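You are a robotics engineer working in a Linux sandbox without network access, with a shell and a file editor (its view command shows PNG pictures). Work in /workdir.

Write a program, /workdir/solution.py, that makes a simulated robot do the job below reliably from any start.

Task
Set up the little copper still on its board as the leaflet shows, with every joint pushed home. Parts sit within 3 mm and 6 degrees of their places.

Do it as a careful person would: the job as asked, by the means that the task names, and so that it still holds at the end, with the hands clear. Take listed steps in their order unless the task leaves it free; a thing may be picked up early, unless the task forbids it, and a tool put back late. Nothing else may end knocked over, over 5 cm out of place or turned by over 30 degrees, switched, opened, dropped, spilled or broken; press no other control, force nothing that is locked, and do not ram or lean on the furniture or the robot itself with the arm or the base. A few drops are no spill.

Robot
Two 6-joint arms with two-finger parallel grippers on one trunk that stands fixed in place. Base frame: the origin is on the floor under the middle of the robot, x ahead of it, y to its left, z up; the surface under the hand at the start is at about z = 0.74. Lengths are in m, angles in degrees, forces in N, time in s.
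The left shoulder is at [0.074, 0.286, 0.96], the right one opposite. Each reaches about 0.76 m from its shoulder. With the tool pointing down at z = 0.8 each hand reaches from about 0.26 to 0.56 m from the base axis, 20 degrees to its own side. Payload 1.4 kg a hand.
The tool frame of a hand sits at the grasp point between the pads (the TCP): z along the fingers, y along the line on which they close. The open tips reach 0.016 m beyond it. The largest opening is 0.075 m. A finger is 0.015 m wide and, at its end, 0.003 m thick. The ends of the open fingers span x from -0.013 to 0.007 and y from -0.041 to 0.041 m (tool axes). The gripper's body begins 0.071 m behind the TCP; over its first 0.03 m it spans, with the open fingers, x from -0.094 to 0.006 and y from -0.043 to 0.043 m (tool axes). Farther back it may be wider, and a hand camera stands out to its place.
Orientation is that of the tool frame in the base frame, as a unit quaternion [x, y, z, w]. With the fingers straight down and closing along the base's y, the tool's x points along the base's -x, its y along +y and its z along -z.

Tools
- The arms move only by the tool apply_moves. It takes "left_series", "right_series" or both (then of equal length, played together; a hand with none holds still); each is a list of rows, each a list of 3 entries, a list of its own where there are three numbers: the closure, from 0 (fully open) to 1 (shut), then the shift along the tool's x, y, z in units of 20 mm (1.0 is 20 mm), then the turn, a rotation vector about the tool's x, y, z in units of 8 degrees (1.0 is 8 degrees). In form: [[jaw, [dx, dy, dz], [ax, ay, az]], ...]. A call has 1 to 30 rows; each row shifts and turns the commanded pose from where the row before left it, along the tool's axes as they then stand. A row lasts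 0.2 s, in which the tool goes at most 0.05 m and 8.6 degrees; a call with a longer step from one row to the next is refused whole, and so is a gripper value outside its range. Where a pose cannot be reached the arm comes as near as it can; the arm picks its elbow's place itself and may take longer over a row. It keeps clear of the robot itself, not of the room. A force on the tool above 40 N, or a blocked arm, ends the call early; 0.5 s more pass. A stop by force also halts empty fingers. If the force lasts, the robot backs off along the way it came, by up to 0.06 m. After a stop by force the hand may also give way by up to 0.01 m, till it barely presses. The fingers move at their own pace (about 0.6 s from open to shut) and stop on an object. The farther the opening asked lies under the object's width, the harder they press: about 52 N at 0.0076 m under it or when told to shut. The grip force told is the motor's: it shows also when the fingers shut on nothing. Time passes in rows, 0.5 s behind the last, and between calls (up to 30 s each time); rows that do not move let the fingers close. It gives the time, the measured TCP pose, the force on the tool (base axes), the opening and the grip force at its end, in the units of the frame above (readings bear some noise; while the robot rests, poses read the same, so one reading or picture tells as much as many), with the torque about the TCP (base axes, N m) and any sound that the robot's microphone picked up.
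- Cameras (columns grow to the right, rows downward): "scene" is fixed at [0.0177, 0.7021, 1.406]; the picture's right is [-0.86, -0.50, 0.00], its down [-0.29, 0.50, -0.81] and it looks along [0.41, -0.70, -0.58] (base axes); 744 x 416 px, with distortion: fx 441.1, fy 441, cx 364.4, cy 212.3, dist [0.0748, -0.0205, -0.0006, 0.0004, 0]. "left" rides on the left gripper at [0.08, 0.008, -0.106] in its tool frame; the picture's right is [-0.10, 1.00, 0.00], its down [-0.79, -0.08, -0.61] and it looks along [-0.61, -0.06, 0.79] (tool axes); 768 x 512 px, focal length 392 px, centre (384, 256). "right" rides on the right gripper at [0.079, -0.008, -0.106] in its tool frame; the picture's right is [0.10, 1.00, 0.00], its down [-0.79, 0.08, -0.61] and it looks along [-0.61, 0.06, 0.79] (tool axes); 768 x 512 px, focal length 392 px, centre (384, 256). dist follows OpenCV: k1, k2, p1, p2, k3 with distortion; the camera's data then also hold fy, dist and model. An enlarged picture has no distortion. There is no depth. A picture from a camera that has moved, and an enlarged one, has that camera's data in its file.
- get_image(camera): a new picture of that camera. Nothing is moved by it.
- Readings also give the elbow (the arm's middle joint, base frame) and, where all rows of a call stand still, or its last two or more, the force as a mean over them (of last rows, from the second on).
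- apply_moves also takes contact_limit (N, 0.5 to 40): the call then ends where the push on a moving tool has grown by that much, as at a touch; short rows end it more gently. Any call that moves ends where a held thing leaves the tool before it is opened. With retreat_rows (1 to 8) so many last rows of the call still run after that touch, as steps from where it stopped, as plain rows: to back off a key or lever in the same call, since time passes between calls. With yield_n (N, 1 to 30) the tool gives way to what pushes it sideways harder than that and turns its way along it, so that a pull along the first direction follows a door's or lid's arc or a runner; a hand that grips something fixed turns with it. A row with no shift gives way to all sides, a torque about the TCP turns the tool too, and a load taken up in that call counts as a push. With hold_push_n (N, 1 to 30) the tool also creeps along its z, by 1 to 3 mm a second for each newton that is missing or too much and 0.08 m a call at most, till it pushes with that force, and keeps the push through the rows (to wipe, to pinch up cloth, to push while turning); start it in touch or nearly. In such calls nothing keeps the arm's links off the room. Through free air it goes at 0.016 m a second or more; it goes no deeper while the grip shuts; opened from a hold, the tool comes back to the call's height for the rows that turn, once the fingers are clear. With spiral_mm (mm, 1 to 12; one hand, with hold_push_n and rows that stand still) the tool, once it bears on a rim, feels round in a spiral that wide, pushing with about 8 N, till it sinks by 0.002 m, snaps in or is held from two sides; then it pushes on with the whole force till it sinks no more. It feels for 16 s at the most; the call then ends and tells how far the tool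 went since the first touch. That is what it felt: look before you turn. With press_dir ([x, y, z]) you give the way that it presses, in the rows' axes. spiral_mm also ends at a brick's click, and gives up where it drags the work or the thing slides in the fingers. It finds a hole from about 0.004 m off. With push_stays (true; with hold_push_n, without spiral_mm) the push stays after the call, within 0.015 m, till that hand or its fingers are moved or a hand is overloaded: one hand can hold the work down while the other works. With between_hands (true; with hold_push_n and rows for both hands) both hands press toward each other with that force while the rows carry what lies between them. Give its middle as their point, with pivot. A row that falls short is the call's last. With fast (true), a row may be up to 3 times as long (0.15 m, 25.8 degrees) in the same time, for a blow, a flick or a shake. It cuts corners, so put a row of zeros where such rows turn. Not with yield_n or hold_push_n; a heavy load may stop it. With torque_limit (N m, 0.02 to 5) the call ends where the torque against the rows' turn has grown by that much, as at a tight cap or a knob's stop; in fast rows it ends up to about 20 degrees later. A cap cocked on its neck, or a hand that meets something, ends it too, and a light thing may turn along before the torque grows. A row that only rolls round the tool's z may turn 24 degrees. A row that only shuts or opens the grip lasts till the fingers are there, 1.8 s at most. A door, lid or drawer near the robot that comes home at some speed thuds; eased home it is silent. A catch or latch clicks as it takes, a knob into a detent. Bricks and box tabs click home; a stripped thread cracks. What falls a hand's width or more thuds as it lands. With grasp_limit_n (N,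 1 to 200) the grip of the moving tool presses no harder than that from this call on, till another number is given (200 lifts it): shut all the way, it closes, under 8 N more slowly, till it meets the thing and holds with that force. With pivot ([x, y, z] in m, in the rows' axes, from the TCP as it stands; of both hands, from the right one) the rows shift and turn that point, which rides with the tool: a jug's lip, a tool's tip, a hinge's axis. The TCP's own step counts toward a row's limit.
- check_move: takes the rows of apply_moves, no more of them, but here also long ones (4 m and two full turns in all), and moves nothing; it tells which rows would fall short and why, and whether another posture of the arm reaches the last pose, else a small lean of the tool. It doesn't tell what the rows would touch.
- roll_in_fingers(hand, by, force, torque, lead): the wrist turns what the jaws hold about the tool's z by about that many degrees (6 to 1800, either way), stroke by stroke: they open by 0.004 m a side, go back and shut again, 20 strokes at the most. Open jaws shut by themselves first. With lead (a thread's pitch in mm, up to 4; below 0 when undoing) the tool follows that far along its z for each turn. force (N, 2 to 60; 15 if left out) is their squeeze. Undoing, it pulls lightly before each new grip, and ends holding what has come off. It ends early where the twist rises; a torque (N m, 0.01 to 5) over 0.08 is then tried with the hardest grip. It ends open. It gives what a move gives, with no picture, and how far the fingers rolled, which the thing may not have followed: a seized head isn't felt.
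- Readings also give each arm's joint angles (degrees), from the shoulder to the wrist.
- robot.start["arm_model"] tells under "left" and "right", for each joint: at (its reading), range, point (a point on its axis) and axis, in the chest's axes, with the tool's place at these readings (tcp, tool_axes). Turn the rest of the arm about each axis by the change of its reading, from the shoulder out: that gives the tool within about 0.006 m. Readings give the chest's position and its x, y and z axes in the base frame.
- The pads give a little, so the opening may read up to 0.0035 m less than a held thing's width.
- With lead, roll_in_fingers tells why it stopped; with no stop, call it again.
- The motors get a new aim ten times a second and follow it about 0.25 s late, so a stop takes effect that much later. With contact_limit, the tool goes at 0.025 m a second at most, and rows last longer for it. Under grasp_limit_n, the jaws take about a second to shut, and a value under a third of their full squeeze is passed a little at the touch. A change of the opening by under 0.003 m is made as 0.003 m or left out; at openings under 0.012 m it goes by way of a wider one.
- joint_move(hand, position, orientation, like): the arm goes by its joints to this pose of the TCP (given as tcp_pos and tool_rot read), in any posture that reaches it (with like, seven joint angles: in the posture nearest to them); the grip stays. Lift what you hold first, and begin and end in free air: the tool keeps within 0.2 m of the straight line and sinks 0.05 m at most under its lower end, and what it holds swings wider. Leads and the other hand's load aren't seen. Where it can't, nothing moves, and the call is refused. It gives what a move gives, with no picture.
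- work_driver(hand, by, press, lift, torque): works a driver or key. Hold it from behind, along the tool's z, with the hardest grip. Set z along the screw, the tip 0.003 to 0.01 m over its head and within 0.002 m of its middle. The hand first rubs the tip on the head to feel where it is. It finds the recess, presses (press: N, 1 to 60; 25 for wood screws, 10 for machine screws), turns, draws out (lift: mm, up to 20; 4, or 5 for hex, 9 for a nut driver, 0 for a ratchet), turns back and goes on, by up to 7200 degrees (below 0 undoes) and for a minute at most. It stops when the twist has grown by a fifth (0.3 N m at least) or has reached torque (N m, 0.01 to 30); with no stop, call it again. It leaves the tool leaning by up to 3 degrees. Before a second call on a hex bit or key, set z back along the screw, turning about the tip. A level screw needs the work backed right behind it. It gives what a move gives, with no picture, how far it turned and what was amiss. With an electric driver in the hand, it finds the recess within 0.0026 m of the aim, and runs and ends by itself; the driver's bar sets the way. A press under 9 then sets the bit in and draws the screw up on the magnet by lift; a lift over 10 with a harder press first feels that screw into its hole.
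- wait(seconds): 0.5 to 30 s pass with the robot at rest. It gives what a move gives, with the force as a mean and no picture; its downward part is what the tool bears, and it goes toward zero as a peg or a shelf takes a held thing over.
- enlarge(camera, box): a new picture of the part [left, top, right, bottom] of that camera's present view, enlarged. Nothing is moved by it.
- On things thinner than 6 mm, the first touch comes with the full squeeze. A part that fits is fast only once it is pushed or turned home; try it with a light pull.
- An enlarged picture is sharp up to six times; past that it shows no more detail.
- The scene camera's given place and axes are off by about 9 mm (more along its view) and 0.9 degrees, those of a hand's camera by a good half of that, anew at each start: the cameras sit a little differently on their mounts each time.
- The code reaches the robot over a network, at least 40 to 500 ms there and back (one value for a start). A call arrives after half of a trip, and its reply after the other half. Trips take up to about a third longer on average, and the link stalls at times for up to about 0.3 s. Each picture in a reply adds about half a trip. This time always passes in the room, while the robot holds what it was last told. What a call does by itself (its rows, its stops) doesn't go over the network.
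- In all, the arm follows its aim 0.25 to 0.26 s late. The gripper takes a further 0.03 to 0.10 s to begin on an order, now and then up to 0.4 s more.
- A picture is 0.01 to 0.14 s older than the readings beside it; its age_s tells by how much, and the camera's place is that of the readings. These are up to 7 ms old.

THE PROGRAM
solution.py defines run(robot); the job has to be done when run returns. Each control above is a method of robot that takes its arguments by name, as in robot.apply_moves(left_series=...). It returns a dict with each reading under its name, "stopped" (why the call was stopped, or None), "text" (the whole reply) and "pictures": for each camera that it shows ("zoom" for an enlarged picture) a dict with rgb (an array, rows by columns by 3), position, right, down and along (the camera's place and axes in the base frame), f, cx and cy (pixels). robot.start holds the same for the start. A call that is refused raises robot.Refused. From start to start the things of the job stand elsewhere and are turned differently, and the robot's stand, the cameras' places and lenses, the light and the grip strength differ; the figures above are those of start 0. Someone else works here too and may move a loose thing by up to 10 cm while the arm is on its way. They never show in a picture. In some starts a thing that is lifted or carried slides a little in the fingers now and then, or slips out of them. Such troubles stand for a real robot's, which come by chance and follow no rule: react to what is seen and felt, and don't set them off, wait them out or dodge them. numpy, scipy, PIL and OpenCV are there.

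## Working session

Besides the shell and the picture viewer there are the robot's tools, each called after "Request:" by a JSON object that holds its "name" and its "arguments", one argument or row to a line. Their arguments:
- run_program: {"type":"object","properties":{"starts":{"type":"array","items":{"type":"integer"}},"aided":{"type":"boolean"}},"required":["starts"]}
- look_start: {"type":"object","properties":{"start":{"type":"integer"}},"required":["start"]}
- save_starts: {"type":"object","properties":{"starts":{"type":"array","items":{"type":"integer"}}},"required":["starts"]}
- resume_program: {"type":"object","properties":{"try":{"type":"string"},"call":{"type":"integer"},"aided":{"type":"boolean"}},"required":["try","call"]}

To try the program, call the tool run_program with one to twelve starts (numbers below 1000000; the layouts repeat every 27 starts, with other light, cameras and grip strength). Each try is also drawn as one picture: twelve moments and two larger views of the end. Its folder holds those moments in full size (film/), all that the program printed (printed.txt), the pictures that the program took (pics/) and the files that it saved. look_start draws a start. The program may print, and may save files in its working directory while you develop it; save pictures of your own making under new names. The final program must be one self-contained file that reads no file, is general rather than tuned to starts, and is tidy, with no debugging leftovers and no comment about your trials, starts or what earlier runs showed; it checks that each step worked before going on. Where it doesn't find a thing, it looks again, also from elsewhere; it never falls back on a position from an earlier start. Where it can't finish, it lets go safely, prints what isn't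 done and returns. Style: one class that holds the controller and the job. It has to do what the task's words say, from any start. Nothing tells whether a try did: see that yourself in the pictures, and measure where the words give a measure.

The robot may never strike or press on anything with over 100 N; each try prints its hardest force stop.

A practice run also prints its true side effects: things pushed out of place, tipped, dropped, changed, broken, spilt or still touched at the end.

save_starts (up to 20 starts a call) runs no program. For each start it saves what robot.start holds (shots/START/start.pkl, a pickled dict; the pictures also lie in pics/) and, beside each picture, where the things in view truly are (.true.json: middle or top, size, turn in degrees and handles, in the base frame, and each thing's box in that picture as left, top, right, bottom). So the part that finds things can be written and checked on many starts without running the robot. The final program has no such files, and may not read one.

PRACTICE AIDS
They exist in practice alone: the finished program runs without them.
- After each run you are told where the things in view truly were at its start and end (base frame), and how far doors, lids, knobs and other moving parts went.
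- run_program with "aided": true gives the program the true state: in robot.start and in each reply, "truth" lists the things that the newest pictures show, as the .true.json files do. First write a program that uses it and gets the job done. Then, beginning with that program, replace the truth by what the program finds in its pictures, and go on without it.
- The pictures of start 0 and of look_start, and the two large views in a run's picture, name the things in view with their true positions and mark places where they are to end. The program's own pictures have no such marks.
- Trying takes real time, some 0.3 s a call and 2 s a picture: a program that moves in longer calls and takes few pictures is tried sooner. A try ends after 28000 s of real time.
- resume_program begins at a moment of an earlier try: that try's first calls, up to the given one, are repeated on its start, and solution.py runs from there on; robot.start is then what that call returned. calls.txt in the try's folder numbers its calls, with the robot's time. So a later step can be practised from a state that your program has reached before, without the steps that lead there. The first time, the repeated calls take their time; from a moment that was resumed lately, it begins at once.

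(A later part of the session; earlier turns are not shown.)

```bash
cd /workdir; a=$(grep -n "^def aim" solution.py | cut -d: -f1); b=$(grep -n "^# -* the controller" solution.py | cut -d: -f1); sed -n "$((a+14)),$((a+470))p" solution.py
```

```text
# ---------------------------------------------------------------- arms

SIDE = {"left": 1, "right": -1}
OTHER = {"left": "right", "right": "left"}
JOINT_LOW = np.array([-148, -88, 2, -88, 2, -118]) * DEG
JOINT_HIGH = np.array([173, 118, 175, 88, 178, 118]) * DEG
UPPER_ARM, FOREARM, ELBOW_SET = 0.264, np.hypot(0.245, 0.06), np.arctan2(0.06, 0.245)
WRIST_LINK = 0.074
WRIST_TO_TCP = np.array([0.044, 0.0, 0.1663])
TOOL_AHEAD = np.array([[0.0, 0, 1], [0, 1, 0], [-1, 0, 0]])
FOLDED = np.array([0, -15, 80, 70, 90, 0]) * DEG
PARKED = np.array([-55, -10, 90, 70, 90, 0]) * DEG
FULL_OPENING, SHUT = 0.075, 2.5 * MM
FAR = 0.03
LOCAL_ERROR = spread(0.55 * MM, 0.13 * DEG)
HAND_BALLS = MM * np.array(
    [(x, y, -73, 19) for x in (-81, -57, -33, -9) for y in (-30, -10, 10, 30)] + [(-82, 0, -95, 24)]
    + [(-44, 0, z, 37) for z in (-105, -135)] + [(x, 0, -121, 13) for x in (0, 20, 40, 60)]
    + [(83, y, -116, 22) for y in (-13, 13)], float)
LINK_BALLS = np.array([(t, 0.05) for t in np.arange(0, 1.01, 0.2)] + [(t, 0.045) for t in np.arange(1.2, 2.01, 0.2)]
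                      + [(2.5, 0.042), (3, 0.042), (4, 0.045)])


def arm_foot(hand):
    return np.array([0.06, 0.3 * SIDE[hand], 0.96])


def bearing(hand, point):
    """Direction and distance of a point, in plan, from the foot of an arm."""
    offset = np.asarray(point)[..., :2] - arm_foot(hand)[:2]
    return np.arctan2(offset[..., 1], offset[..., 0]), norm(offset)


def tool_axes(heading, tilt, roll=0.0):
    """The tool leaning by tilt from straight down, its fingers toward heading."""
    return rot(2, heading) @ rot(1, np.pi / 2 - tilt) @ TOOL_AHEAD @ rot(2, roll)


def forward(hand, q):
    """For joint angles q: the tool's pose, and the places of shoulder, elbow, forearm end, wrist and wrist motor."""
    side = SIDE[hand]
    plane = rot(2, -side * q[..., 0])
    fore = q[..., 1] + q[..., 2] - ELBOW_SET
    pitch = q[..., 1] + q[..., 2] + q[..., 3] - np.pi / 2
    joints = [arm_foot(hand) + 0.02 * plane[..., 0]]
    for length, angle in ((UPPER_ARM, q[..., 1]), (FOREARM, fore), (WRIST_LINK, pitch + np.pi / 2), (0.06, pitch)):
        joints.append(joints[-1] + length * (np.sin(angle)[..., None] * plane[..., 0] + np.cos(angle)[..., None] * UP))
    axes = plane @ rot(1, pitch) @ rot(2, side * (q[..., 4] - np.pi / 2)) @ rot(0, -side * q[..., 5]) @ TOOL_AHEAD
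    return pose(axes, joints[3] + axes @ WRIST_TO_TCP), np.stack(joints, -2)


def backward(hand, tool):
    """Joint angles for tool poses, and the room (radians) left to the nearest limit; below 0 is out of reach."""
    side = SIDE[hand]
    wrist = tool[..., :3, 3] - tool[..., :3, :3] @ WRIST_TO_TCP - arm_foot(hand)
    heading = np.arctan2(wrist[..., 1], wrist[..., 0])
    a = rot(2, -heading) @ tool[..., :3, :3] @ TOOL_AHEAD.T
    pitch = wrap(np.arctan2(-a[..., 2, 0], a[..., 0, 0]) - np.pi / 2) + np.pi / 2
    sway, roll = np.arcsin(np.clip(a[..., 1, 0], -1, 1)), np.arctan2(-a[..., 1, 2], a[..., 1, 1])
    x = norm(wrist[..., :2]) - 0.02 - WRIST_LINK * np.cos(pitch)
    z = wrist[..., 2] + WRIST_LINK * np.sin(pitch)
    cos = (x * x + z * z - UPPER_ARM ** 2 - FOREARM ** 2) / (2 * UPPER_ARM * FOREARM)
    bend = np.arccos(np.clip(cos, -1, 1))
    upper = np.arctan2(x, z) - np.arctan2(FOREARM * np.sin(bend), UPPER_ARM + FOREARM * np.cos(bend))
    elbow = bend + ELBOW_SET
    nod = pitch - upper - elbow + np.pi / 2
    q = np.stack([-side * heading, upper, elbow, nod, np.pi / 2 + side * sway, -side * roll], -1)
    room = np.minimum(q - JOINT_LOW, JOINT_HIGH - q).min(-1)
    room = np.minimum(room, np.minimum(bend / 3, (70 * DEG - abs(sway))))
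    room = np.minimum(room, (norm(wrist[..., :2]) - 0.05) * 5)
    return q, np.where(abs(cos) < 1, room, -1.0)


def fault_slopes(hand, q):
    """How far the tool is off its reading for each of an arm's possible faults, at their likely size."""
    tool, joints = forward(hand, q)
    tip, foot, axes = tool[..., :3, 3], arm_foot(hand), np.moveaxis(tool[..., :3, :3], -1, 0)
    shoulder, elbow, forearm, wrist, motor = np.moveaxis(joints, -2, 0)
    across = rot(2, -SIDE[hand] * q[..., 0])[..., 1]
    hinges = [(UP, foot, 0.5), (across, shoulder, 1.0), (across, elbow, 0.6), (across, forearm, 2.6),
              (unit(motor - wrist), wrist, 1.5), (axes[2], wrist, 1.6)]
    hinges += [(axis, foot, 0.8) for axis in np.eye(3)] + [(axis, tip, 0.4) for axis in axes]
    slides = [(axis, 7.0) for axis in np.eye(3)] + [(axis, 2.5) for axis in axes]
    columns = [np.concatenate([np.cross(axis, tip - point), axis + 0 * tip], -1) * size * DEG
               for axis, point, size in hinges]
    columns += [np.concatenate([axis + 0 * tip, 0 * tip], -1) * size * MM for axis, size in slides]
    return np.stack(columns, -1)


def likeness(q, spell, sightings):
    """How much of the error that the faults leave unexplained a posture shares with sighted ones.

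    A spell is a time with the same load, in which the error is more alike.
    """
    apart = (np.square(q[..., None, :] - np.reshape([s.q for s in sightings], (-1, 6))) * (1, 1, 1, 1, 1, 0.3)).sum(-1)
    return np.exp(-apart / 0.5) * np.array([1 + 2 * (s.spell == spell) for s in sightings])


def learn_faults(arm):
    """Regresses the arm's error on all the sightings of its true pose."""
    if arm.sightings:
        arm.slopes = np.vstack([fault_slopes(arm.hand, s.q) for s in arm.sightings])
        alike = np.array([likeness(s.q, s.spell, arm.sightings) for s in arm.sightings])
        noise = block_diag(*[s.noise for s in arm.sightings])
        arm.gain = np.linalg.inv(arm.slopes @ arm.slopes.T + np.kron(alike, LOCAL_ERROR) + noise)
        arm.weights = arm.gain @ np.concatenate([s.error for s in arm.sightings])


def pose_error(arm, q):
    """The expected step from the tool's pose as read to its true pose."""
    local = likeness(q, arm.spell, arm.sightings) @ arm.weights.reshape(-1, 6) @ LOCAL_ERROR
    return fault_slopes(arm.hand, q) @ (arm.slopes.T @ arm.weights) + local


def pose_doubt(arm, q):
    slopes = fault_slopes(arm.hand, q)
    shared = slopes @ arm.slopes.T + np.kron(likeness(q, arm.spell, arm.sightings), LOCAL_ERROR)
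    return slopes @ slopes.T + 3 * LOCAL_ERROR - shared @ arm.gain @ shared.T + spread(0.6 * MM, 0.15 * DEG)


def sighting(q, spell, reading, tool):
    """What the pictures alone told of a fitted tool's error."""
    sharp = np.linalg.inv(tool.cov)
    noise = np.linalg.inv(sharp - np.linalg.inv(tool.prior) + np.linalg.inv(spread(0.05, 10 * DEG)))
    error = difference(tool.mean, reading) + noise @ sharp @ difference(tool.pose, tool.mean)
    return Rec(q=q, spell=spell, error=error, noise=noise + spread(0.25 * MM, 0.07 * DEG))


def true_tool(arm, q):
    return nudged(forward(arm.hand, q)[0], pose_error(arm, q))


def order_for(arm, tool):
    """The pose to command so that the tool truly gets to these poses, its joint angles and their room."""
    order = tool
    for _ in range(2):
        order = nudged(tool, -pose_error(arm, backward(arm.hand, order)[0]))
    return (order, *backward(arm.hand, order))


def strain(q, room):
    """A cost for postures near a limit, with a straight elbow or with a far turned wrist."""
    cost = 2 * np.clip(1 - room / (14 * DEG), 0, 1) ** 2 + 4 * np.clip(1 - room / (2.5 * DEG), 0, 1)
    cost = cost + 6 * np.clip(1 - (q[..., 2] - ELBOW_SET) / (20 * DEG), 0, 1)
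    cost = cost + 0.5 * (q[..., 4] - np.pi / 2) ** 2 + 0.12 * q[..., 5] ** 2
    return np.where((room > 0.3 * DEG) & (abs(q[..., 0]) < 105 * DEG), cost, np.inf)


def hand_pieces(tool, opening):
    """The hand as (shape name, pose) pairs."""
    return [("finger+", tool @ pose(position=(0, opening / 2, 0))),
            ("finger-", tool @ pose(position=(0, -opening / 2, 0))), ("palm", tool), ("lens", tool)]


@lru_cache(None)
def finger_points():
    points = []
    for z in (16, 13, 9, 5, 0, -6, -12, -19, -26, -33, -41, -49, -58):
        back, front, inner, outer = (np.interp(-z, -np.array(FINGER)[:, 0], column)
                                     for column in np.array(FINGER).T[1:])
        across = np.linspace(back, front, 2 + int((front - back) / (6 if z > -10 else 12)))
        points += [(x, y, z) for x in across for y in (inner, outer)]
    return np.array(points) * MM


def hand_balls(opening):
    """The hand as balls in the tool's frame, rows of x, y, z and radius; those of the fingers are points."""
    finger = np.c_[finger_points() + (0, opening / 2, 0), np.zeros(len(finger_points()))]
    return np.vstack([HAND_BALLS, finger, finger * (1, -1, 1, 1)])


def link_balls(hand, q):
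    """The arm's links as balls: first those of the upper arm."""
    joints = forward(hand, q)[1]
    share = np.array([np.interp(LINK_BALLS[:, 0], range(5), column) for column in np.eye(5)]).T
    centres = share @ joints
    return np.concatenate([centres, np.broadcast_to(LINK_BALLS[:, 1:], centres.shape[:-1] + (1,))], -1)


def arm_balls(hand, q, tool, opening, every):
    """A whole arm as balls, with only some of the fingers' points."""
    fingers = hand_balls(opening)[len(HAND_BALLS)::every]
    return np.concatenate([placed_balls(tool, np.vstack([HAND_BALLS, fingers])), link_balls(hand, q)], -2)


def placed_balls(frames, balls):
    centres = apply(frames, balls[:, :3])
    return np.concatenate([centres, np.broadcast_to(balls[:, 3:], centres.shape[:-1] + (1,))], -1)


def gap_to_things(balls, things):
    """The least gap (up to FAR) between each set of balls and the things, which are (name, pose) pairs."""
    flat = balls.reshape(-1, 4)
    gap, low, high = np.full(len(flat), FAR), flat[:, :3].min(0), flat[:, :3].max(0)
    for name, frame in things:
        shape = shape_of(name)
        middle = apply(frame, shape.middle[None])[0]
        if norm(middle - np.clip(middle, low, high)) < shape.radius + FAR + flat[:, 3].max():
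            local = apply(inverse(frame), flat[:, :3])
            near = np.flatnonzero(np.maximum(shape.low - local, local - shape.high).max(1) < FAR + flat[:, 3])
            if len(near):
                gap[near] = np.minimum(gap[near], distance(shape, local[near]) - flat[near, 3])
    return gap.reshape(balls.shape[:-1]).min(-1)


def gap_to_table(balls):
    return (balls[..., 2] - balls[..., 3]).min(-1) - TABLE_Z


def gap_between(balls, others):
    """The least gap between each set of balls and the matching set of others."""
    gap = np.inf
    for ball in np.moveaxis(others[..., None, :], -3, 0):
        offset = balls[..., :3] - ball[..., :3]
        gap = np.minimum(gap, (np.sqrt(dot(offset, offset)) - balls[..., 3] - ball[..., 3]).min(-1))
    return gap


def hand_mask(view, opening, margin):
    """The pixels of a hand camera's view that its own hand covers."""
    mask = np.zeros(view.size[::-1], np.uint8)
    for name, frame in hand_pieces(view.carrier.pose, opening)[:2]:
        for piece in SHAPES[name]:
            cover(view, mask, apply(frame, np.array(piece[1]) * MM))
    for half, front in ((opening / MM / 2 + 25, -58), (52, -66)):
        palm = [(x, y, z) for x in (-96, 6) for y in (-half, half) for z in (-85, front)]
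        cover(view, mask, apply(view.carrier.pose, np.array(palm) * MM))
    return np.uint8(cv2.distanceTransform(1 - mask, cv2.DIST_L2, 3) <= margin * view.f / 0.11)


def reachable(hand, q):
    again, room = backward(hand, forward(hand, q)[0])
    return (room > 0) & (norm(again - q) < DEG)


def displaced(hand, q, offsets):
    """The postures that have the tool shifted by offsets; where that is out of reach, only the shoulder lifts."""
    moved, room = backward(hand, shifted(forward(hand, q)[0], offsets))
    return np.where(room[..., None] > 2 * DEG, moved, q - 2.2 * offsets[..., 2:] * np.eye(6)[1])


def through(postures):
    """Closely spaced postures on the straight legs through some."""
    legs = [np.linspace(a, b, 2 + int((abs(b - a).max() + norm(b[:3] - a[:3])) / (3 * DEG)))[1:]
            for a, b in zip(postures, postures[1:])]
    return np.vstack([postures[0], *legs])


def free_nodes(hand, ends, groups, test):
    """The two ends, and of the groups of postures those that can be reached and pass the test."""
    nodes = np.vstack(groups)
    nodes = nodes[reachable(hand, nodes)]
    return np.vstack([ends, nodes[test(nodes)]])


def shortest_way(nodes, test, weights):
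    """Postures that pass the test along a way over some of the nodes, from the first to the second, or None.

    The way is short, the more so near nodes of great weight. Legs that run near a failed posture are tried later.
    """
    scale = (1, 1, 1, 0.5, 0.5, 0.3)
    lengths, passed = norm((nodes[:, None] - nodes) * scale), np.eye(len(nodes), dtype=bool)
    costs = (lengths + lengths ** 2 + 0.05) * (weights[:, None] + weights)
    for _ in range(300):
        reach, before = dijkstra(costs, indices=1, return_predecessors=True)
        if np.isinf(reach[0]):
            break
        path = [0]
        while path[-1] != 1:
            path.append(before[path[-1]])
        for a, b in zip(path, path[1:]):
            leg = through(nodes[[a, b]])[1:]
            if not passed[a, b] and len(failed := leg[~test(leg)]):
                away = norm((nodes - failed[len(failed) // 2]) * scale)
                costs[((away[:, None] + away - lengths) * lengths < 0.008) & ~passed] *= 1.5
                costs[a, b] = costs[b, a] = 0
                break
            passed[a, b] = passed[b, a] = True
        else:
            return through(nodes[path])
    return None


def rows_for(poses, jaw):
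    """The rows of apply_moves that lead through commanded poses."""
    steps = inverse(poses[:-1]) @ poses[1:]
    return [[jaw, (step[:3, 3] / 0.02).tolist(), (rotvec(step[:3, :3]) / (8 * DEG)).tolist()] for step in steps]


def between(start, end, count):
    """Poses on the straight way from start to end, without start."""
    return nudged(start, np.outer(np.arange(1, count + 1) / count, difference(end, start)))


def paced(poses, pace, ease):
    """Poses, one for each row, along a way: no step is over pace, and the first and last steps are shorter."""
    steps = [difference(b, a) for a, b in zip(poses, poses[1:])]
    effort = np.r_[0, np.cumsum([max(norm(s[:3]) / pace, norm(s[3:]) / min(7 * DEG, 5 * pace), 1e-9) for s in steps])]
    count = int(np.ceil(effort[-1] + 2 * ease))
    speed = np.minimum(np.minimum(np.arange(1, count + 1), np.arange(count, 0, -1)) / (ease + 1), 1)
    at = np.interp(np.cumsum(speed) / speed.sum() * effort[-1], effort, np.arange(len(poses)))
    index = np.minimum(at.astype(int), len(steps) - 1)
    return np.concatenate([poses[:1], nudged(poses[index], np.array(steps)[index] * (at - index)[:, None])])


# ---------------------------------------------------------------- the parts and how to hold them

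def part(base, x, z, entry, over, grasps):
    """A part sits at (x, 0, z) on its base, the last entry mm of its way in a socket, and comes in from over mm above.

    Grasps are (middle, closing direction, width, force, cost); those off the part's axis serve at the end of the reach.
    """
    return Rec(base=base, seat=pose(position=(x * MM, 0, z * MM)), entry=entry * MM, over=over * MM, grasps=grasps)


X, Y, Z = (1, 0, 0), (0, 1, 0), (0, 0, 1)
ROUND_TUBE = [(0.151 * np.sin(a), np.cos(a), 0.989 * np.sin(a)) for a in np.arange(-72, 91, 18) * DEG]
PARTS = {
    "cup": part("board", 65, 18, 6.5, 35, [((0, 0, 36), Y, 40.5, 22, 0), ((0, 0, 20), Y, 35, 22, 0.8),
                                           ((0, 0, 5), Y, 32, 22, 0.8), ((-7, 0, 39), Y, 38, 22, 5.0)]),
    "burner": part("board", -65, 18, 6.5, 35, [((0, 0, 14), Y, 44, 35, 0), ((0, 0, 16), Y, 44, 35, 0.3),
                                               ((0, 0, 7), Y, 44, 35, 0.6), ((0, 0, 29.5), Y, 14, 35, 1.6),
                                               ((0, 0, 21), Y, 44, 35, 1.3), ((-7, 0, 21), Y, 42, 35, 5.0)]),
    "stand": part("board", 65, 18, 10, 65, [((0, 0, 58), Y, 58, 40, 0)]
                  + [((x, 0, z), Y, 58, 60, 0.7) for x, z in ((-30, 56), (30, 56), (-38, 20), (38, 20))]
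                  + [((x, 0, 59), X, 29, 60, 0.9) for x in (-31.5, 31.5)]
                  + [((x, y, 61), X, 32, 60, 1.6) for x in (-30, 30) for y in (-5, 5)]
                  + [((x, y, z), X, 16, 60, 1.2) for x in (-38, 38) for y, z in ((-20, 30), (20, 30), (0, 9))]
                  + [((x, y, 58), Z, 12, 60, 1.2) for x in (-17, 17) for y in (-22, 22)]),
    "furnace": part("board", -65, 18, 6.5, 58, [((0, 47.5, 47), Y, 7, 60, 0), ((0, 45.5, 6), Y, 3, 60, 0.8)]),
    "tub": part("stand", 0, 56, 7.5, 32, [((0, 36.5, 72.5), Y, 5, 60, 0), ((0, 35.5, 75), Y, 8, 60, 2.5),
                                          ((0, 0, 3), Y, 40, 60, 1.0)]),
    "boiler": part("furnace", 0, 42, 10, 34, [((0, 0, 70), Y, 56, 40, 0), ((0, 26.5, 71), Y, 3, 60, 1.5)]),
    "worm": part("tub", 0, 12, 10, 88, [((0, 0, 75), Y, 21, 60, 0), ((0, 0, 45), Y, 44.5, 25, 1.0)]),
    "sieve": part("boiler", 0, 61, 15.5, 40, [((0, 0, 25), Y, 14, 25, 0), ((0, 0, 2), Y, 48.4, 25, 1.0),
                                              ((-2, 0, 30), Y, 13.5, 25, 5.0)]),
    "dome": part("boiler", 0, 68, 8, 48, [((0, 0, 55), Y, 21, 60, 0), ((0, 0, 24), Y, 60, 60, 0.6)]),
    "neck": part("dome", 65, 28, 12, 36, [((x, 0, 46 - 0.153 * x), axis, 12, 60, 0.8 * abs(axis[2]) + abs(x) / 40)
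                                          for x in (0, -22, 24, 46) for axis in ROUND_TUBE]),
    "thermometer": part("neck", -43.2, 60, 13, 36, [((0, 0, 18.5), Y, 30, 60, 0), ((0, 0, 21), Y, 30, 60, 0.5),
                                                    ((0, 0, 5), Y, 6.4, 60, 1.0),
                                                    ((-7, 0, 20), (0.39, 0, 0.92), 13.5, 60, 1.0)]),
}
# Where on the pads a grasp's middle may lie, and the cost of that: the nearer to the tips, the sooner it slides out.
PAD_POINTS = [((-6, 0, 0), 0.0), ((-3, 0, 6), 0.25), ((-3, 0, 9), 0.4), ((-3, 0, 12), 0.7), ((-3, 0, 15), 1.4)]
FIXTURES = ["board", "pipe holder", "block"]
SYMMETRY = {"board": 1, "pipe holder": 1, "leaflet": 1, "neck": 1, "stand": 2, "block": 4}
NECK_IN_HOLDER = pose(position=(0, 0, 6 * MM))
APPROACH, LIFT, CRUISE = 0.045, 0.035, 0.105
CARRY = (0.03, 0.03, 0.03, 0.04, 0.05, 0.065, 0.08, 0.1, 0.13, 0.17)
GOOD_ENOUGH = 4.5
SOCKET_PLAY = 0.7 * MM
FEES = {"upright": 2.0, "lying": 3.5, "hand-over": 2.5}
TRIES = 16
NOT_SEEN = "the {} is nowhere to be seen"
SEAT_DOUBT = spread(1.5 * MM, 2.5 * DEG, 2 * MM)
LOOSE_DOUBT = spread(5 * MM, 12 * DEG)
GRIP_DOUBT = np.diag(np.square([2.5 * MM, 1.0 * MM, 2.5 * MM, 2.5 * DEG, 5 * DEG, 2.5 * DEG]))
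GRIP_DRIFT = np.diag(np.square([0.7 * MM, 0.2 * MM, 0.7 * MM, 0.3 * DEG, 1 * DEG, 0.3 * DEG]))


def bases_of(name):
    return ["dome", "worm"] if name == "neck" else [PARTS[name].base]


def place_on_board(name):
    return PARTS[name].seat[:3, 3] + place_on_board(PARTS[name].base) if name in PARTS else np.zeros(3)


def twins(name, count):
    """The turns about its own axis that leave a part as it was; count of them if it is round."""
    return pose(rot(2, np.linspace(0, 2 * np.pi, SYMMETRY.get(name, count), endpoint=False)))


def open_width(width):
    return min(width + 0.016, FULL_OPENING)


def release_width(width):
    return min(width + 0.011, FULL_OPENING)


@lru_cache(None)
def grasps_of(name):
    """The tool poses, in a part's frame, in which the fingers hold it without touching it elsewhere."""
    grasps = []
    for middle, closing, width, force, cost in PARTS[name].grasps:
        pads = PAD_POINTS[:None if width > 13 and name not in SYMMETRY else -1]
        for y in np.outer((1, -1) if name in SYMMETRY or middle[1] else (1,), closing):
            down = unit(y[2] * y - UP + (0, 1e-6, 0))
            for angle in np.arange(-180, 180, 10 if name in SYMMETRY else 5) * DEG:
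                z = turn(angle * y) @ down
                axes = np.column_stack([np.cross(y, z), y, z])
                for point, extra in pads:
                    frame = pose(axes, (middle - axes @ point) * MM)
                    openings = (width * MM + 3 * MM, (width * MM + open_width(width * MM)) / 2, open_width(width * MM))
                    gaps = [gap_to_things(placed_balls(frame, hand_balls(o)), [(name, np.eye(4))]) for o in openings]
                    if gaps[0] > -0.8 * MM and min(gaps[1:]) > 1.2 * MM:
                        grasps.append(Rec(frame=frame, width=width * MM, force=force, middle=np.array(middle) * MM,
                                          cost=cost + extra + 0.5 * (1 + z[2])))
    return grasps


@lru_cache(None)
def resting_poses(name):
    """The poses, round the origin and at height 0, in which a part can lie on a table; upright comes first."""
    shape = shape_of(name)
    downs = {"stand": [-UP, UP, X, Y], "neck": [Y, np.negative(Y)]}.get(name, [-UP])
    if name in PARTS and name not in SYMMETRY:
        grid = np.mgrid[1:60:2, 0:1, 0:90].reshape(3, -1).T * MM
        mass = np.average(grid[:, 2], weights=grid[:, 0] * (distance(shape, grid) < 0.5 * MM))
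        around = -rot(1, np.arange(20, 181) * DEG)[:, :, 2]
        height = ((shape.skin - mass * UP) @ around.T).max(0)
        downs = downs + [around[k] for k in range(5, len(around)) if k == k - 5 + height[k - 5:k + 6].argmin()]
    frames = [pose(swing(np.array(down), -UP) if down[2] < 0.9999 else rot(0, np.pi)) for down in downs]
    return [shifted(f, -np.r_[apply(f, shape.middle[None])[0, :2], apply(f, shape.skin)[:, 2].min()]) for f in frames]


@lru_cache(None)
def attitudes(name):
    """The ways, some 15 degrees apart, in which a fallen part may be turned: poses with its middle at the origin."""
    if name in SYMMETRY:
        leans = [np.eye(3)] + [rest[:3, :3] for rest in resting_poses(name)]
        turns = [rot(2, yaw) @ lean for lean in leans for yaw in np.arange(0, 360, 10) * DEG]
    else:
        turns = [rot(2, yaw) @ rot(1, lean) for lean in np.arange(0, 181, 15) * DEG
                 for yaw in np.linspace(0, 2 * np.pi, 1 + int(23 * np.sin(lean)), endpoint=False)]
    return pose(turns) @ pose(position=-shape_of(name).middle)


def cheapest_route(start, seat, stops, own):
    """The cheapest way, with up to three stops, as far as the costs at its places are known.

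    Gives its cost and its legs: (hand's number, grasp's number, place to take from, place to put).
    """
    places = [seat, *stops]
    least, fees = np.array([place.least for place in places]), np.array([stop.fee for stop in stops])
    remaining, onward = [np.r_[0.0, fees + np.inf]], [own + seat.least]
    for _ in range(3 if stops else 0):
        remaining.append(np.r_[0.0, fees + (least[1:] + onward[-1]).min((1, 2))])
        onward.append(own + (least + remaining[-1][:, None, None]).min(0))
    cost, place, legs = (start.least + onward[-1]).min(), start, []
    while np.isfinite(cost) and place is not seat:
        hand, grasp = np.unravel_index((place.least + onward.pop()).argmin(), place.least.shape)
        legs.append((hand, grasp, place, places[(least[:, hand, grasp] + remaining.pop()).argmin()]))
        place = legs[-1][-1]
    return cost, legs


# ---------------------------------------------------------------- searching the table

# Poses from which the left hand surveys the table, mirrored for the right: x, y, z, heading, tilt.
SURVEY = [(0.29, 0.51, 0.95, -20, 5), (0.29, 0.32, 0.95, -40, -5), (0.45, 0.25, 0.95, -70, 0),
          (0.33, 0.10, 0.98, -25, 10), (0.31, 0.09, 0.98, 50, -5), (0.47, 0.10, 0.95, -20, 20),
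          (0.53, 0.23, 0.95, 10, 25), (0.45, 0.46, 0.95, -10, 10), (0.46, 0.40, 0.95, 80, 5),
          (0.39, 0.47, 0.95, 90, -5), (0.27, 0.30, 0.97, 75, 0)]
```

```bash
cd /workdir; grep -c "DBG\|dbg_\|log(" solution.py; cp solution.py final_031.py
```

```text
0
```

Request:
{"name": "run_program", "arguments": {
  "starts": [3011,3012,3013,3014,3015,3016,3017,3018,3019,3020]
}}

```text
start 3011: the program ran to its end; ended at 1361 s after 753 calls; force stops 0; side effects: none; picture: runs/031_start3011/film.png
truly, at the start (base frame, m): still board middle [0.38, -0.13, 0.754], turned -89.0 degrees; spirit burner middle [0.386, 0.375, 0.758], turned -119.0 degrees; iron furnace middle [0.446, 0.251, 0.766], turned -1.0 degrees; copper boiler middle [0.513, 0.119, 0.778], turned -81.0 degrees; herb sieve middle [0.201, 0.35, 0.756], turned -59.0 degrees; copper dome middle [0.211, 0.229, 0.77], turned -155.0 degrees; tasting cup middle [0.313, -0.349, 0.761], turned -167.0 degrees; tub stand middle [0.22, -0.154, 0.772], turned 22.0 degrees; cooling tub middle [0.544, -0.235, 0.778], turned -69.0 degrees; copper worm middle [0.193, -0.446, 0.781], turned -43.0 degrees; swan neck middle [0.353, -0.455, 0.782], turned 171.0 degrees; thermometer middle [0.472, -0.376, 0.752], turned -87.0 degrees; pipe holder middle [0.354, -0.455, 0.759], turned 171.0 degrees; thermometer holder middle [0.28, -0.525, 0.749], turned -90.0 degrees; leaflet middle [0.725, -0.209, 0.873], turned -89.0 degrees
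truly, at the end (base frame, m): still board middle [0.38, -0.13, 0.754], turned -89.0 degrees; spirit burner middle [0.379, -0.065, 0.775], turned 175.0 degrees; iron furnace middle [0.379, -0.064, 0.784], turned -40.0 degrees; copper boiler middle [0.379, -0.066, 0.838], turned -108.0 degrees; copper dome middle [0.38, -0.065, 0.898], turned 71.0 degrees; tasting cup middle [0.381, -0.196, 0.779], turned -143.0 degrees; tub stand middle [0.381, -0.195, 0.79], turned 91.0 degrees; cooling tub middle [0.38, -0.195, 0.852], turned -63.0 degrees; copper worm middle [0.381, -0.195, 0.867], turned 27.0 degrees; swan neck middle [0.38, -0.13, 0.932], turned -89.0 degrees; thermometer middle [0.379, -0.087, 0.968], turned -46.0 degrees; thermometer holder middle [0.28, -0.525, 0.749], turned -90.0 degrees; pipe holder middle [0.354, -0.455, 0.759], turned 171.0 degrees
The still is set up.

start 3012: the program ran to its end; ended at 1217 s after 799 calls; force stops 0; side effects: none; picture: runs/031_start3012/film.png
truly, at the start (base frame, m): still board middle [0.475, 0.03, 0.754], turned -90.0 degrees; spirit burner middle [0.501, 0.444, 0.758], turned -22.0 degrees; iron furnace middle [0.396, 0.305, 0.766], turned -14.0 degrees; copper boiler middle [0.556, 0.231, 0.778], turned 180.0 degrees; herb sieve middle [0.37, 0.455, 0.756], turned -171.0 degrees; copper dome middle [0.523, 0.538, 0.77], turned 0.0 degrees; tasting cup middle [0.316, -0.25, 0.761], turned -102.0 degrees; tub stand middle [0.315, 0.15, 0.772], turned -96.0 degrees; cooling tub middle [0.607, -0.075, 0.778], turned 164.0 degrees; copper worm middle [0.478, -0.344, 0.781], turned 39.0 degrees; swan neck middle [0.462, -0.253, 0.782], turned -171.0 degrees; thermometer middle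 [0.333, -0.052, 0.752], turned -136.0 degrees; pipe holder middle [0.463, -0.253, 0.759], turned -171.0 degrees; thermometer holder middle [0.38, -0.375, 0.749], turned -90.0 degrees
truly, at the end (base frame, m): still board middle [0.475, 0.03, 0.754], turned -90.0 degrees; spirit burner middle [0.476, 0.094, 0.775], turned -71.0 degrees; iron furnace middle [0.476, 0.095, 0.784], turned -39.0 degrees; copper boiler middle [0.476, 0.094, 0.838], turned 158.0 degrees; copper dome middle [0.475, 0.094, 0.898], turned -56.0 degrees; tasting cup middle [0.476, -0.035, 0.779], turned -77.0 degrees; tub stand middle [0.475, -0.035, 0.79], turned -90.0 degrees; cooling tub middle [0.475, -0.034, 0.852], turned 165.0 degrees; copper worm middle [0.475, -0.034, 0.867], turned 75.0 degrees; swan neck middle [0.475, 0.029, 0.932], turned -90.0 degrees; thermometer middle [0.475, 0.073, 0.968], turned -115.0 degrees
The still is set up.

start 3013: the program ran to its end; ended at 1345 s after 786 calls; force stops 0; side effects: none; picture: runs/031_start3013/film.png
truly, at the start (base frame, m): still board middle [0.475, -0.034, 0.754], turned -8.0 degrees; spirit burner middle [0.413, 0.186, 0.758], turned -138.0 degrees; iron furnace middle [0.394, 0.382, 0.766], turned 166.0 degrees; copper boiler middle [0.563, 0.319, 0.778], turned -126.0 degrees; herb sieve middle [0.543, 0.467, 0.756], turned -116.0 degrees; copper dome middle [0.564, 0.121, 0.77], turned -43.0 degrees; tasting cup middle [0.33, -0.308, 0.761], turned 168.0 degrees; tub stand middle [0.684, 0.006, 0.772], turned -79.0 degrees; cooling tub middle [0.515, -0.476, 0.778], turned 95.0 degrees; copper worm middle [0.363, -0.198, 0.781], turned -37.0 degrees; swan neck middle [0.636, -0.294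, 0.782], turned 146.0 degrees; thermometer middle [0.505, -0.344, 0.752], turned -133.0 degrees; thermometer holder middle [0.43, -0.425, 0.749], turned -90.0 degrees; pipe holder middle [0.637, -0.295, 0.759], turned 146.0 degrees
truly, at the end (base frame, m): still board middle [0.476, -0.034, 0.754], turned -8.0 degrees; spirit burner middle [0.412, -0.025, 0.775], turned -165.0 degrees; iron furnace middle [0.411, -0.024, 0.784], turned 109.0 degrees; copper boiler middle [0.412, -0.025, 0.838], turned -177.0 degrees; copper dome middle [0.412, -0.025, 0.898], turned -71.0 degrees; tasting cup middle [0.539, -0.043, 0.779], turned -161.0 degrees; tub stand middle [0.54, -0.044, 0.79], turned 172.0 degrees; cooling tub middle [0.54, -0.043, 0.852], turned 141.0 degrees; copper worm middle [0.54, -0.043, 0.867], turned -25.0 degrees; swan neck middle [0.476, -0.034, 0.932], turned -8.0 degrees; thermometer middle [0.433, -0.027, 0.968], turned -93.0 degrees; thermometer holder middle [0.43, -0.425, 0.749], turned -90.0 degrees
The still is set up.

start 3014: the program ran to its end; ended at 1547 s after 969 calls; force stops 0; side effects: none; picture: runs/031_start3014/film.png
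truly, at the start (base frame, m): still board middle [0.471, -0.004, 0.754], turned 79.0 degrees; spirit burner middle [0.267, -0.02, 0.758], turned -140.0 degrees; iron furnace middle [0.335, -0.265, 0.766], turned 114.0 degrees; copper boiler middle [0.436, 0.362, 0.778], turned -98.0 degrees; herb sieve middle [0.326, 0.255, 0.756], turned -91.0 degrees; copper dome middle [0.412, 0.232, 0.77], turned -173.0 degrees; tasting cup middle [0.503, -0.2, 0.761], turned -69.0 degrees; tub stand middle [0.53, -0.552, 0.772], turned 51.0 degrees; cooling tub middle [0.522, -0.338, 0.778], turned -160.0 degrees; copper worm middle [0.377, -0.621, 0.781], turned 130.0 degrees; swan neck middle [0.328, -0.493, 0.782], turned -177.0 degrees; thermometer middle [0.172, -0.502, 0.752], turned 169.0 degrees; pipe holder middle [0.329, -0.493, 0.759], turned -177.0 degrees; thermometer holder middle [0.28, -0.575, 0.749], turned -90.0 degrees; leaflet middle [0.691, -0.236, 0.873], turned -88.0 degrees
truly, at the end (base frame, m): still board middle [0.471, -0.004, 0.754], turned 79.0 degrees; spirit burner middle [0.459, -0.067, 0.775], turned -162.0 degrees; iron furnace middle [0.458, -0.067, 0.784], turned 139.0 degrees; copper boiler middle [0.459, -0.067, 0.838], turned -147.0 degrees; copper dome middle [0.459, -0.067, 0.898], turned 158.0 degrees; tasting cup middle [0.483, 0.059, 0.779], turned -47.0 degrees; tub stand middle [0.484, 0.061, 0.79], turned 79.0 degrees; cooling tub middle [0.484, 0.06, 0.852], turned -119.0 degrees; copper worm middle [0.484, 0.06, 0.867], turned -145.0 degrees; swan neck middle [0.472, -0.002, 0.932], turned 79.0 degrees; thermometer middle [0.463, -0.045, 0.968], turned -134.0 degrees; thermometer holder middle [0.28, -0.575, 0.749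], turned -90.0 degrees; pipe holder middle [0.329, -0.493, 0.759], turned -177.0 degrees
The still is set up.

start 3015: the program ran to its end; ended at 1418 s after 841 calls; force stops 0; side effects: none; picture: runs/031_start3015/film.png
truly, at the start (base frame, m): still board middle [0.427, -0.093, 0.754], turned -92.0 degrees; spirit burner middle [0.43, 0.215, 0.758], turned -72.0 degrees; iron furnace middle [0.305, 0.149, 0.766], turned -118.0 degrees; copper boiler middle [0.367, 0.417, 0.778], turned -60.0 degrees; herb sieve middle [0.586, 0.188, 0.756], turned -103.0 degrees; copper dome middle [0.426, 0.12, 0.77], turned -93.0 degrees; tasting cup middle [0.605, -0.473, 0.761], turned -94.0 degrees; tub stand middle [0.463, -0.411, 0.772], turned -46.0 degrees; cooling tub middle [0.581, 0.04, 0.778], turned -79.0 degrees; copper worm middle [0.561, -0.257, 0.781], turned -29.0 degrees; swan neck middle [0.384, -0.279, 0.782], turned 177.0 degrees; thermometer middle [0.532, -0.531, 0.752], turned -58.0 degrees; thermometer holder middle [0.33, -0.475, 0.749], turned -90.0 degrees; pipe holder middle [0.385, -0.279, 0.759], turned 177.0 degrees
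truly, at the end (base frame, m): still board middle [0.427, -0.094, 0.754], turned -92.0 degrees; spirit burner middle [0.429, -0.029, 0.775], turned -99.0 degrees; iron furnace middle [0.43, -0.028, 0.784], turned -140.0 degrees; copper boiler middle [0.429, -0.029, 0.838], turned -118.0 degrees; copper dome middle [0.429, -0.029, 0.898], turned -104.0 degrees; tasting cup middle [0.425, -0.158, 0.779], turned -37.0 degrees; tub stand middle [0.425, -0.159, 0.79], turned 88.0 degrees; cooling tub middle [0.425, -0.158, 0.852], turned -105.0 degrees; copper worm middle [0.424, -0.159, 0.867], turned -18.0 degrees; swan neck middle [0.427, -0.094, 0.932], turned -92.0 degrees; thermometer middle [0.428, -0.051, 0.968], turned -2.0 degrees; thermometer holder middle [0.33, -0.475, 0.749], turned -90.0 degrees
The still is set up.

start 3016: the program ran to its end; ended at 1227 s after 814 calls; force stops 0; side effects: none; picture: runs/031_start3016/film.png
truly, at the start (base frame, m): still board middle [0.398, -0.067, 0.754], turned 43.0 degrees; spirit burner middle [0.433, 0.454, 0.758], turned 60.0 degrees; iron furnace middle [0.3, 0.299, 0.766], turned -178.0 degrees; copper boiler middle [0.289, 0.157, 0.778], turned -153.0 degrees; herb sieve middle [0.512, 0.169, 0.756], turned 18.0 degrees; copper dome middle [0.495, 0.328, 0.77], turned -8.0 degrees; tasting cup middle [0.59, -0.398, 0.761], turned 72.0 degrees; tub stand middle [0.27, -0.265, 0.772], turned -177.0 degrees; cooling tub middle [0.69, -0.325, 0.778], turned 39.0 degrees; copper worm middle [0.519, -0.308, 0.781], turned 141.0 degrees; swan neck middle [0.343, -0.406, 0.782], turned 179.0 degrees; thermometer middle [0.359, -0.252, 0.752], turned -29.0 degrees; pipe holder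 middle [0.344, -0.406, 0.759], turned 179.0 degrees; thermometer holder middle [0.33, -0.475, 0.749], turned -90.0 degrees
truly, at the end (base frame, m): still board middle [0.398, -0.066, 0.754], turned 43.0 degrees; spirit burner middle [0.352, -0.111, 0.775], turned -18.0 degrees; iron furnace middle [0.35, -0.111, 0.784], turned 152.0 degrees; copper boiler middle [0.351, -0.11, 0.838], turned 171.0 degrees; copper dome middle [0.351, -0.111, 0.898], turned -64.0 degrees; tasting cup middle [0.445, -0.022, 0.779], turned 122.0 degrees; tub stand middle [0.446, -0.022, 0.79], turned -137.0 degrees; cooling tub middle [0.446, -0.022, 0.852], turned 79.0 degrees; copper worm middle [0.446, -0.022, 0.867], turned 177.0 degrees; swan neck middle [0.399, -0.066, 0.932], turned 43.0 degrees; thermometer middle [0.367, -0.096, 0.968], turned 1.0 degrees; thermometer holder middle [0.33, -0.475, 0.749], turned -90.0 degrees; pipe holder middle [0.344, -0.405, 0.759], turned 179.0 degrees
The still is set up.

start 3017: the program ran to its end; ended at 1235 s after 791 calls; force stops 0; side effects: none; picture: runs/031_start3017/film.png
truly, at the start (base frame, m): still board middle [0.392, 0.012, 0.754], turned 0.0 degrees; spirit burner middle [0.364, 0.207, 0.758], turned 160.0 degrees; iron furnace middle [0.733, 0.234, 0.766], turned -116.0 degrees; copper boiler middle [0.54, 0.177, 0.778], turned -87.0 degrees; herb sieve middle [0.524, 0.317, 0.756], turned -127.0 degrees; copper dome middle [0.383, 0.301, 0.77], turned 100.0 degrees; tasting cup middle [0.465, -0.518, 0.761], turned -86.0 degrees; tub stand middle [0.711, -0.464, 0.772], turned 13.0 degrees; cooling tub middle [0.605, -0.032, 0.778], turned 8.0 degrees; copper worm middle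 [0.34, -0.27, 0.781], turned -46.0 degrees; swan neck middle [0.514, -0.287, 0.782], turned -157.0 degrees; thermometer middle [0.596, -0.432, 0.752], turned 74.0 degrees; pipe holder middle [0.515, -0.287, 0.759], turned -157.0 degrees; thermometer holder middle [0.38, -0.475, 0.749], turned -90.0 degrees
truly, at the end (base frame, m): still board middle [0.392, 0.012, 0.754], turned 0.0 degrees; iron furnace middle [0.328, 0.013, 0.784], turned -156.0 degrees; copper boiler middle [0.328, 0.012, 0.838], turned -112.0 degrees; copper dome middle [0.327, 0.012, 0.898], turned 59.0 degrees; tasting cup middle [0.457, 0.013, 0.779], turned -23.0 degrees; tub stand middle [0.457, 0.012, 0.79], turned 0.0 degrees; cooling tub middle [0.457, 0.011, 0.852], turned 14.0 degrees; copper worm middle [0.457, 0.011, 0.867], turned -13.0 degrees; swan neck middle [0.392, 0.012, 0.932], turned 0.0 degrees; thermometer middle [0.348, 0.012, 0.968], turned 136.0 degrees; thermometer holder middle [0.38, -0.475, 0.749], turned -90.0 degrees
The still is set up.

start 3018: the program ran to its end; ended at 1182 s after 781 calls; force stops 0; side effects: none; picture: runs/031_start3018/film.png
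truly, at the start (base frame, m): still board middle [0.409, -0.043, 0.754], turned -160.0 degrees; spirit burner middle [0.212, 0.373, 0.758], turned -131.0 degrees; iron furnace middle [0.284, 0.189, 0.766], turned -98.0 degrees; copper boiler middle [0.425, 0.15, 0.778], turned -87.0 degrees; herb sieve middle [0.445, 0.406, 0.756], turned -38.0 degrees; copper dome middle [0.493, 0.304, 0.77], turned 62.0 degrees; tasting cup middle [0.528, -0.211, 0.761], turned -122.0 degrees; tub stand middle [0.237, -0.234, 0.772], turned 83.0 degrees; cooling tub middle [0.372, -0.304, 0.778], turned 61.0 degrees; copper worm middle [0.427, -0.203, 0.781], turned 154.0 degrees; swan neck middle [0.372, -0.405, 0.782], turned 177.0 degrees; pipe holder middle [0.372, -0.405, 0.759], turned 177.0 degrees; thermometer holder middle [0.28, -0.475, 0.749], turned -90.0 degrees
truly, at the end (base frame, m): still board middle [0.409, -0.043, 0.754], turned -160.0 degrees; spirit burner middle [0.47, -0.021, 0.775], turned -88.0 degrees; iron furnace middle [0.469, -0.02, 0.784], turned -130.0 degrees; copper boiler middle [0.47, -0.021, 0.838], turned -97.0 degrees; copper dome middle [0.47, -0.022, 0.898], turned 25.0 degrees; tasting cup middle [0.348, -0.066, 0.779], turned -91.0 degrees; tub stand middle [0.348, -0.066, 0.79], turned 21.0 degrees; cooling tub middle [0.348, -0.066, 0.852], turned 94.0 degrees; copper worm middle [0.348, -0.066, 0.867], turned -177.0 degrees; swan neck middle [0.408, -0.044, 0.932], turned -160.0 degrees; thermometer middle [0.449, -0.029, 0.968], turned 19.0 degrees; thermometer holder middle [0.28, -0.475, 0.749], turned -90.0 degrees; pipe holder middle [0.372, -0.405, 0.759], turned 177.0 degrees
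The still is set up.

start 3019: the program ran to its end; ended at 1255 s after 832 calls; force stops 0; side effects: none; picture: runs/031_start3019/film.png
truly, at the start (base frame, m): still board middle [0.538, -0.019, 0.754], turned -8.0 degrees; spirit burner middle [0.329, 0.038, 0.758], turned 33.0 degrees; iron furnace middle [0.45, 0.14, 0.766], turned 88.0 degrees; copper boiler middle [0.615, 0.146, 0.778], turned -1.0 degrees; herb sieve middle [0.44, 0.472, 0.756], turned 91.0 degrees; copper dome middle [0.411, 0.322, 0.77], turned 124.0 degrees; tasting cup middle [0.487, -0.531, 0.761], turned 29.0 degrees; tub stand middle [0.428, -0.306, 0.772], turned 96.0 degrees; cooling tub middle [0.664, -0.517, 0.778], turned 103.0 degrees; copper worm middle [0.516, -0.17, 0.781], turned -138.0 degrees; swan neck middle [0.567, -0.37, 0.782], turned -159.0 degrees; thermometer middle [0.37, -0.476, 0.752], turned -63.0 degrees; thermometer holder middle [0.43, -0.425, 0.749], turned -90.0 degrees; pipe holder middle [0.567, -0.37, 0.759], turned -159.0 degrees
truly, at the end (base frame, m): still board middle [0.538, -0.019, 0.754], turned -8.0 degrees; spirit burner middle [0.474, -0.009, 0.775], turned 12.0 degrees; iron furnace middle [0.474, -0.009, 0.784], turned 73.0 degrees; copper boiler middle [0.474, -0.009, 0.838], turned -19.0 degrees; copper dome middle [0.474, -0.009, 0.898], turned 86.0 degrees; tasting cup middle [0.602, -0.028, 0.779], turned 84.0 degrees; tub stand middle [0.602, -0.028, 0.79], turned 172.0 degrees; cooling tub middle [0.602, -0.028, 0.852], turned 145.0 degrees; copper worm middle [0.602, -0.028, 0.867], turned -127.0 degrees; swan neck middle [0.539, -0.019, 0.932], turned -9.0 degrees; thermometer middle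 [0.496, -0.012, 0.968], turned -3.0 degrees; thermometer holder middle [0.43, -0.425, 0.749], turned -90.0 degrees
The still is set up.

start 3020: the program ran to its end; ended at 1239 s after 819 calls; force stops 0; side effects: none; picture: runs/031_start3020/film.png
truly, at the start (base frame, m): still board middle [0.44, -0.042, 0.754], turned -95.0 degrees; spirit burner middle [0.303, 0.188, 0.758], turned -52.0 degrees; iron furnace middle [0.56, 0.33, 0.766], turned 41.0 degrees; copper boiler middle [0.598, 0.174, 0.778], turned -102.0 degrees; herb sieve middle [0.309, -0.067, 0.756], turned -107.0 degrees; copper dome middle [0.39, 0.166, 0.77], turned -63.0 degrees; tasting cup middle [0.577, -0.33, 0.761], turned -72.0 degrees; tub stand middle [0.331, -0.276, 0.772], turned 37.0 degrees; cooling tub middle [0.593, -0.005, 0.778], turned 68.0 degrees; copper worm middle [0.567, -0.587, 0.781], turned 102.0 degrees; swan neck middle [0.444, -0.399, 0.782], turned 179.0 degrees; thermometer middle [0.301, -0.146, 0.752], turned 22.0 degrees; pipe holder middle [0.445, -0.4, 0.759], turned 179.0 degrees; thermometer holder middle [0.38, -0.475, 0.749], turned -90.0 degrees
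truly, at the end (base frame, m): still board middle [0.44, -0.042, 0.754], turned -95.0 degrees; spirit burner middle [0.446, 0.023, 0.775], turned -95.0 degrees; iron furnace middle [0.446, 0.023, 0.784], turned 6.0 degrees; copper boiler middle [0.446, 0.022, 0.838], turned -127.0 degrees; copper dome middle [0.446, 0.023, 0.898], turned -77.0 degrees; tasting cup middle [0.435, -0.106, 0.779], turned -38.0 degrees; tub stand middle [0.435, -0.106, 0.79], turned 85.0 degrees; cooling tub middle [0.434, -0.106, 0.852], turned 73.0 degrees; copper worm middle [0.434, -0.107, 0.867], turned 157.0 degrees; swan neck middle [0.439, -0.042, 0.932], turned -96.0 degrees; thermometer middle [0.443, 0.001, 0.968], turned 141.0 degrees; thermometer holder middle [0.38, -0.475, 0.749], turned -90.0 degrees; pipe holder middle [0.445, -0.4, 0.759], turned 179.0 degrees
The still is set up.
```

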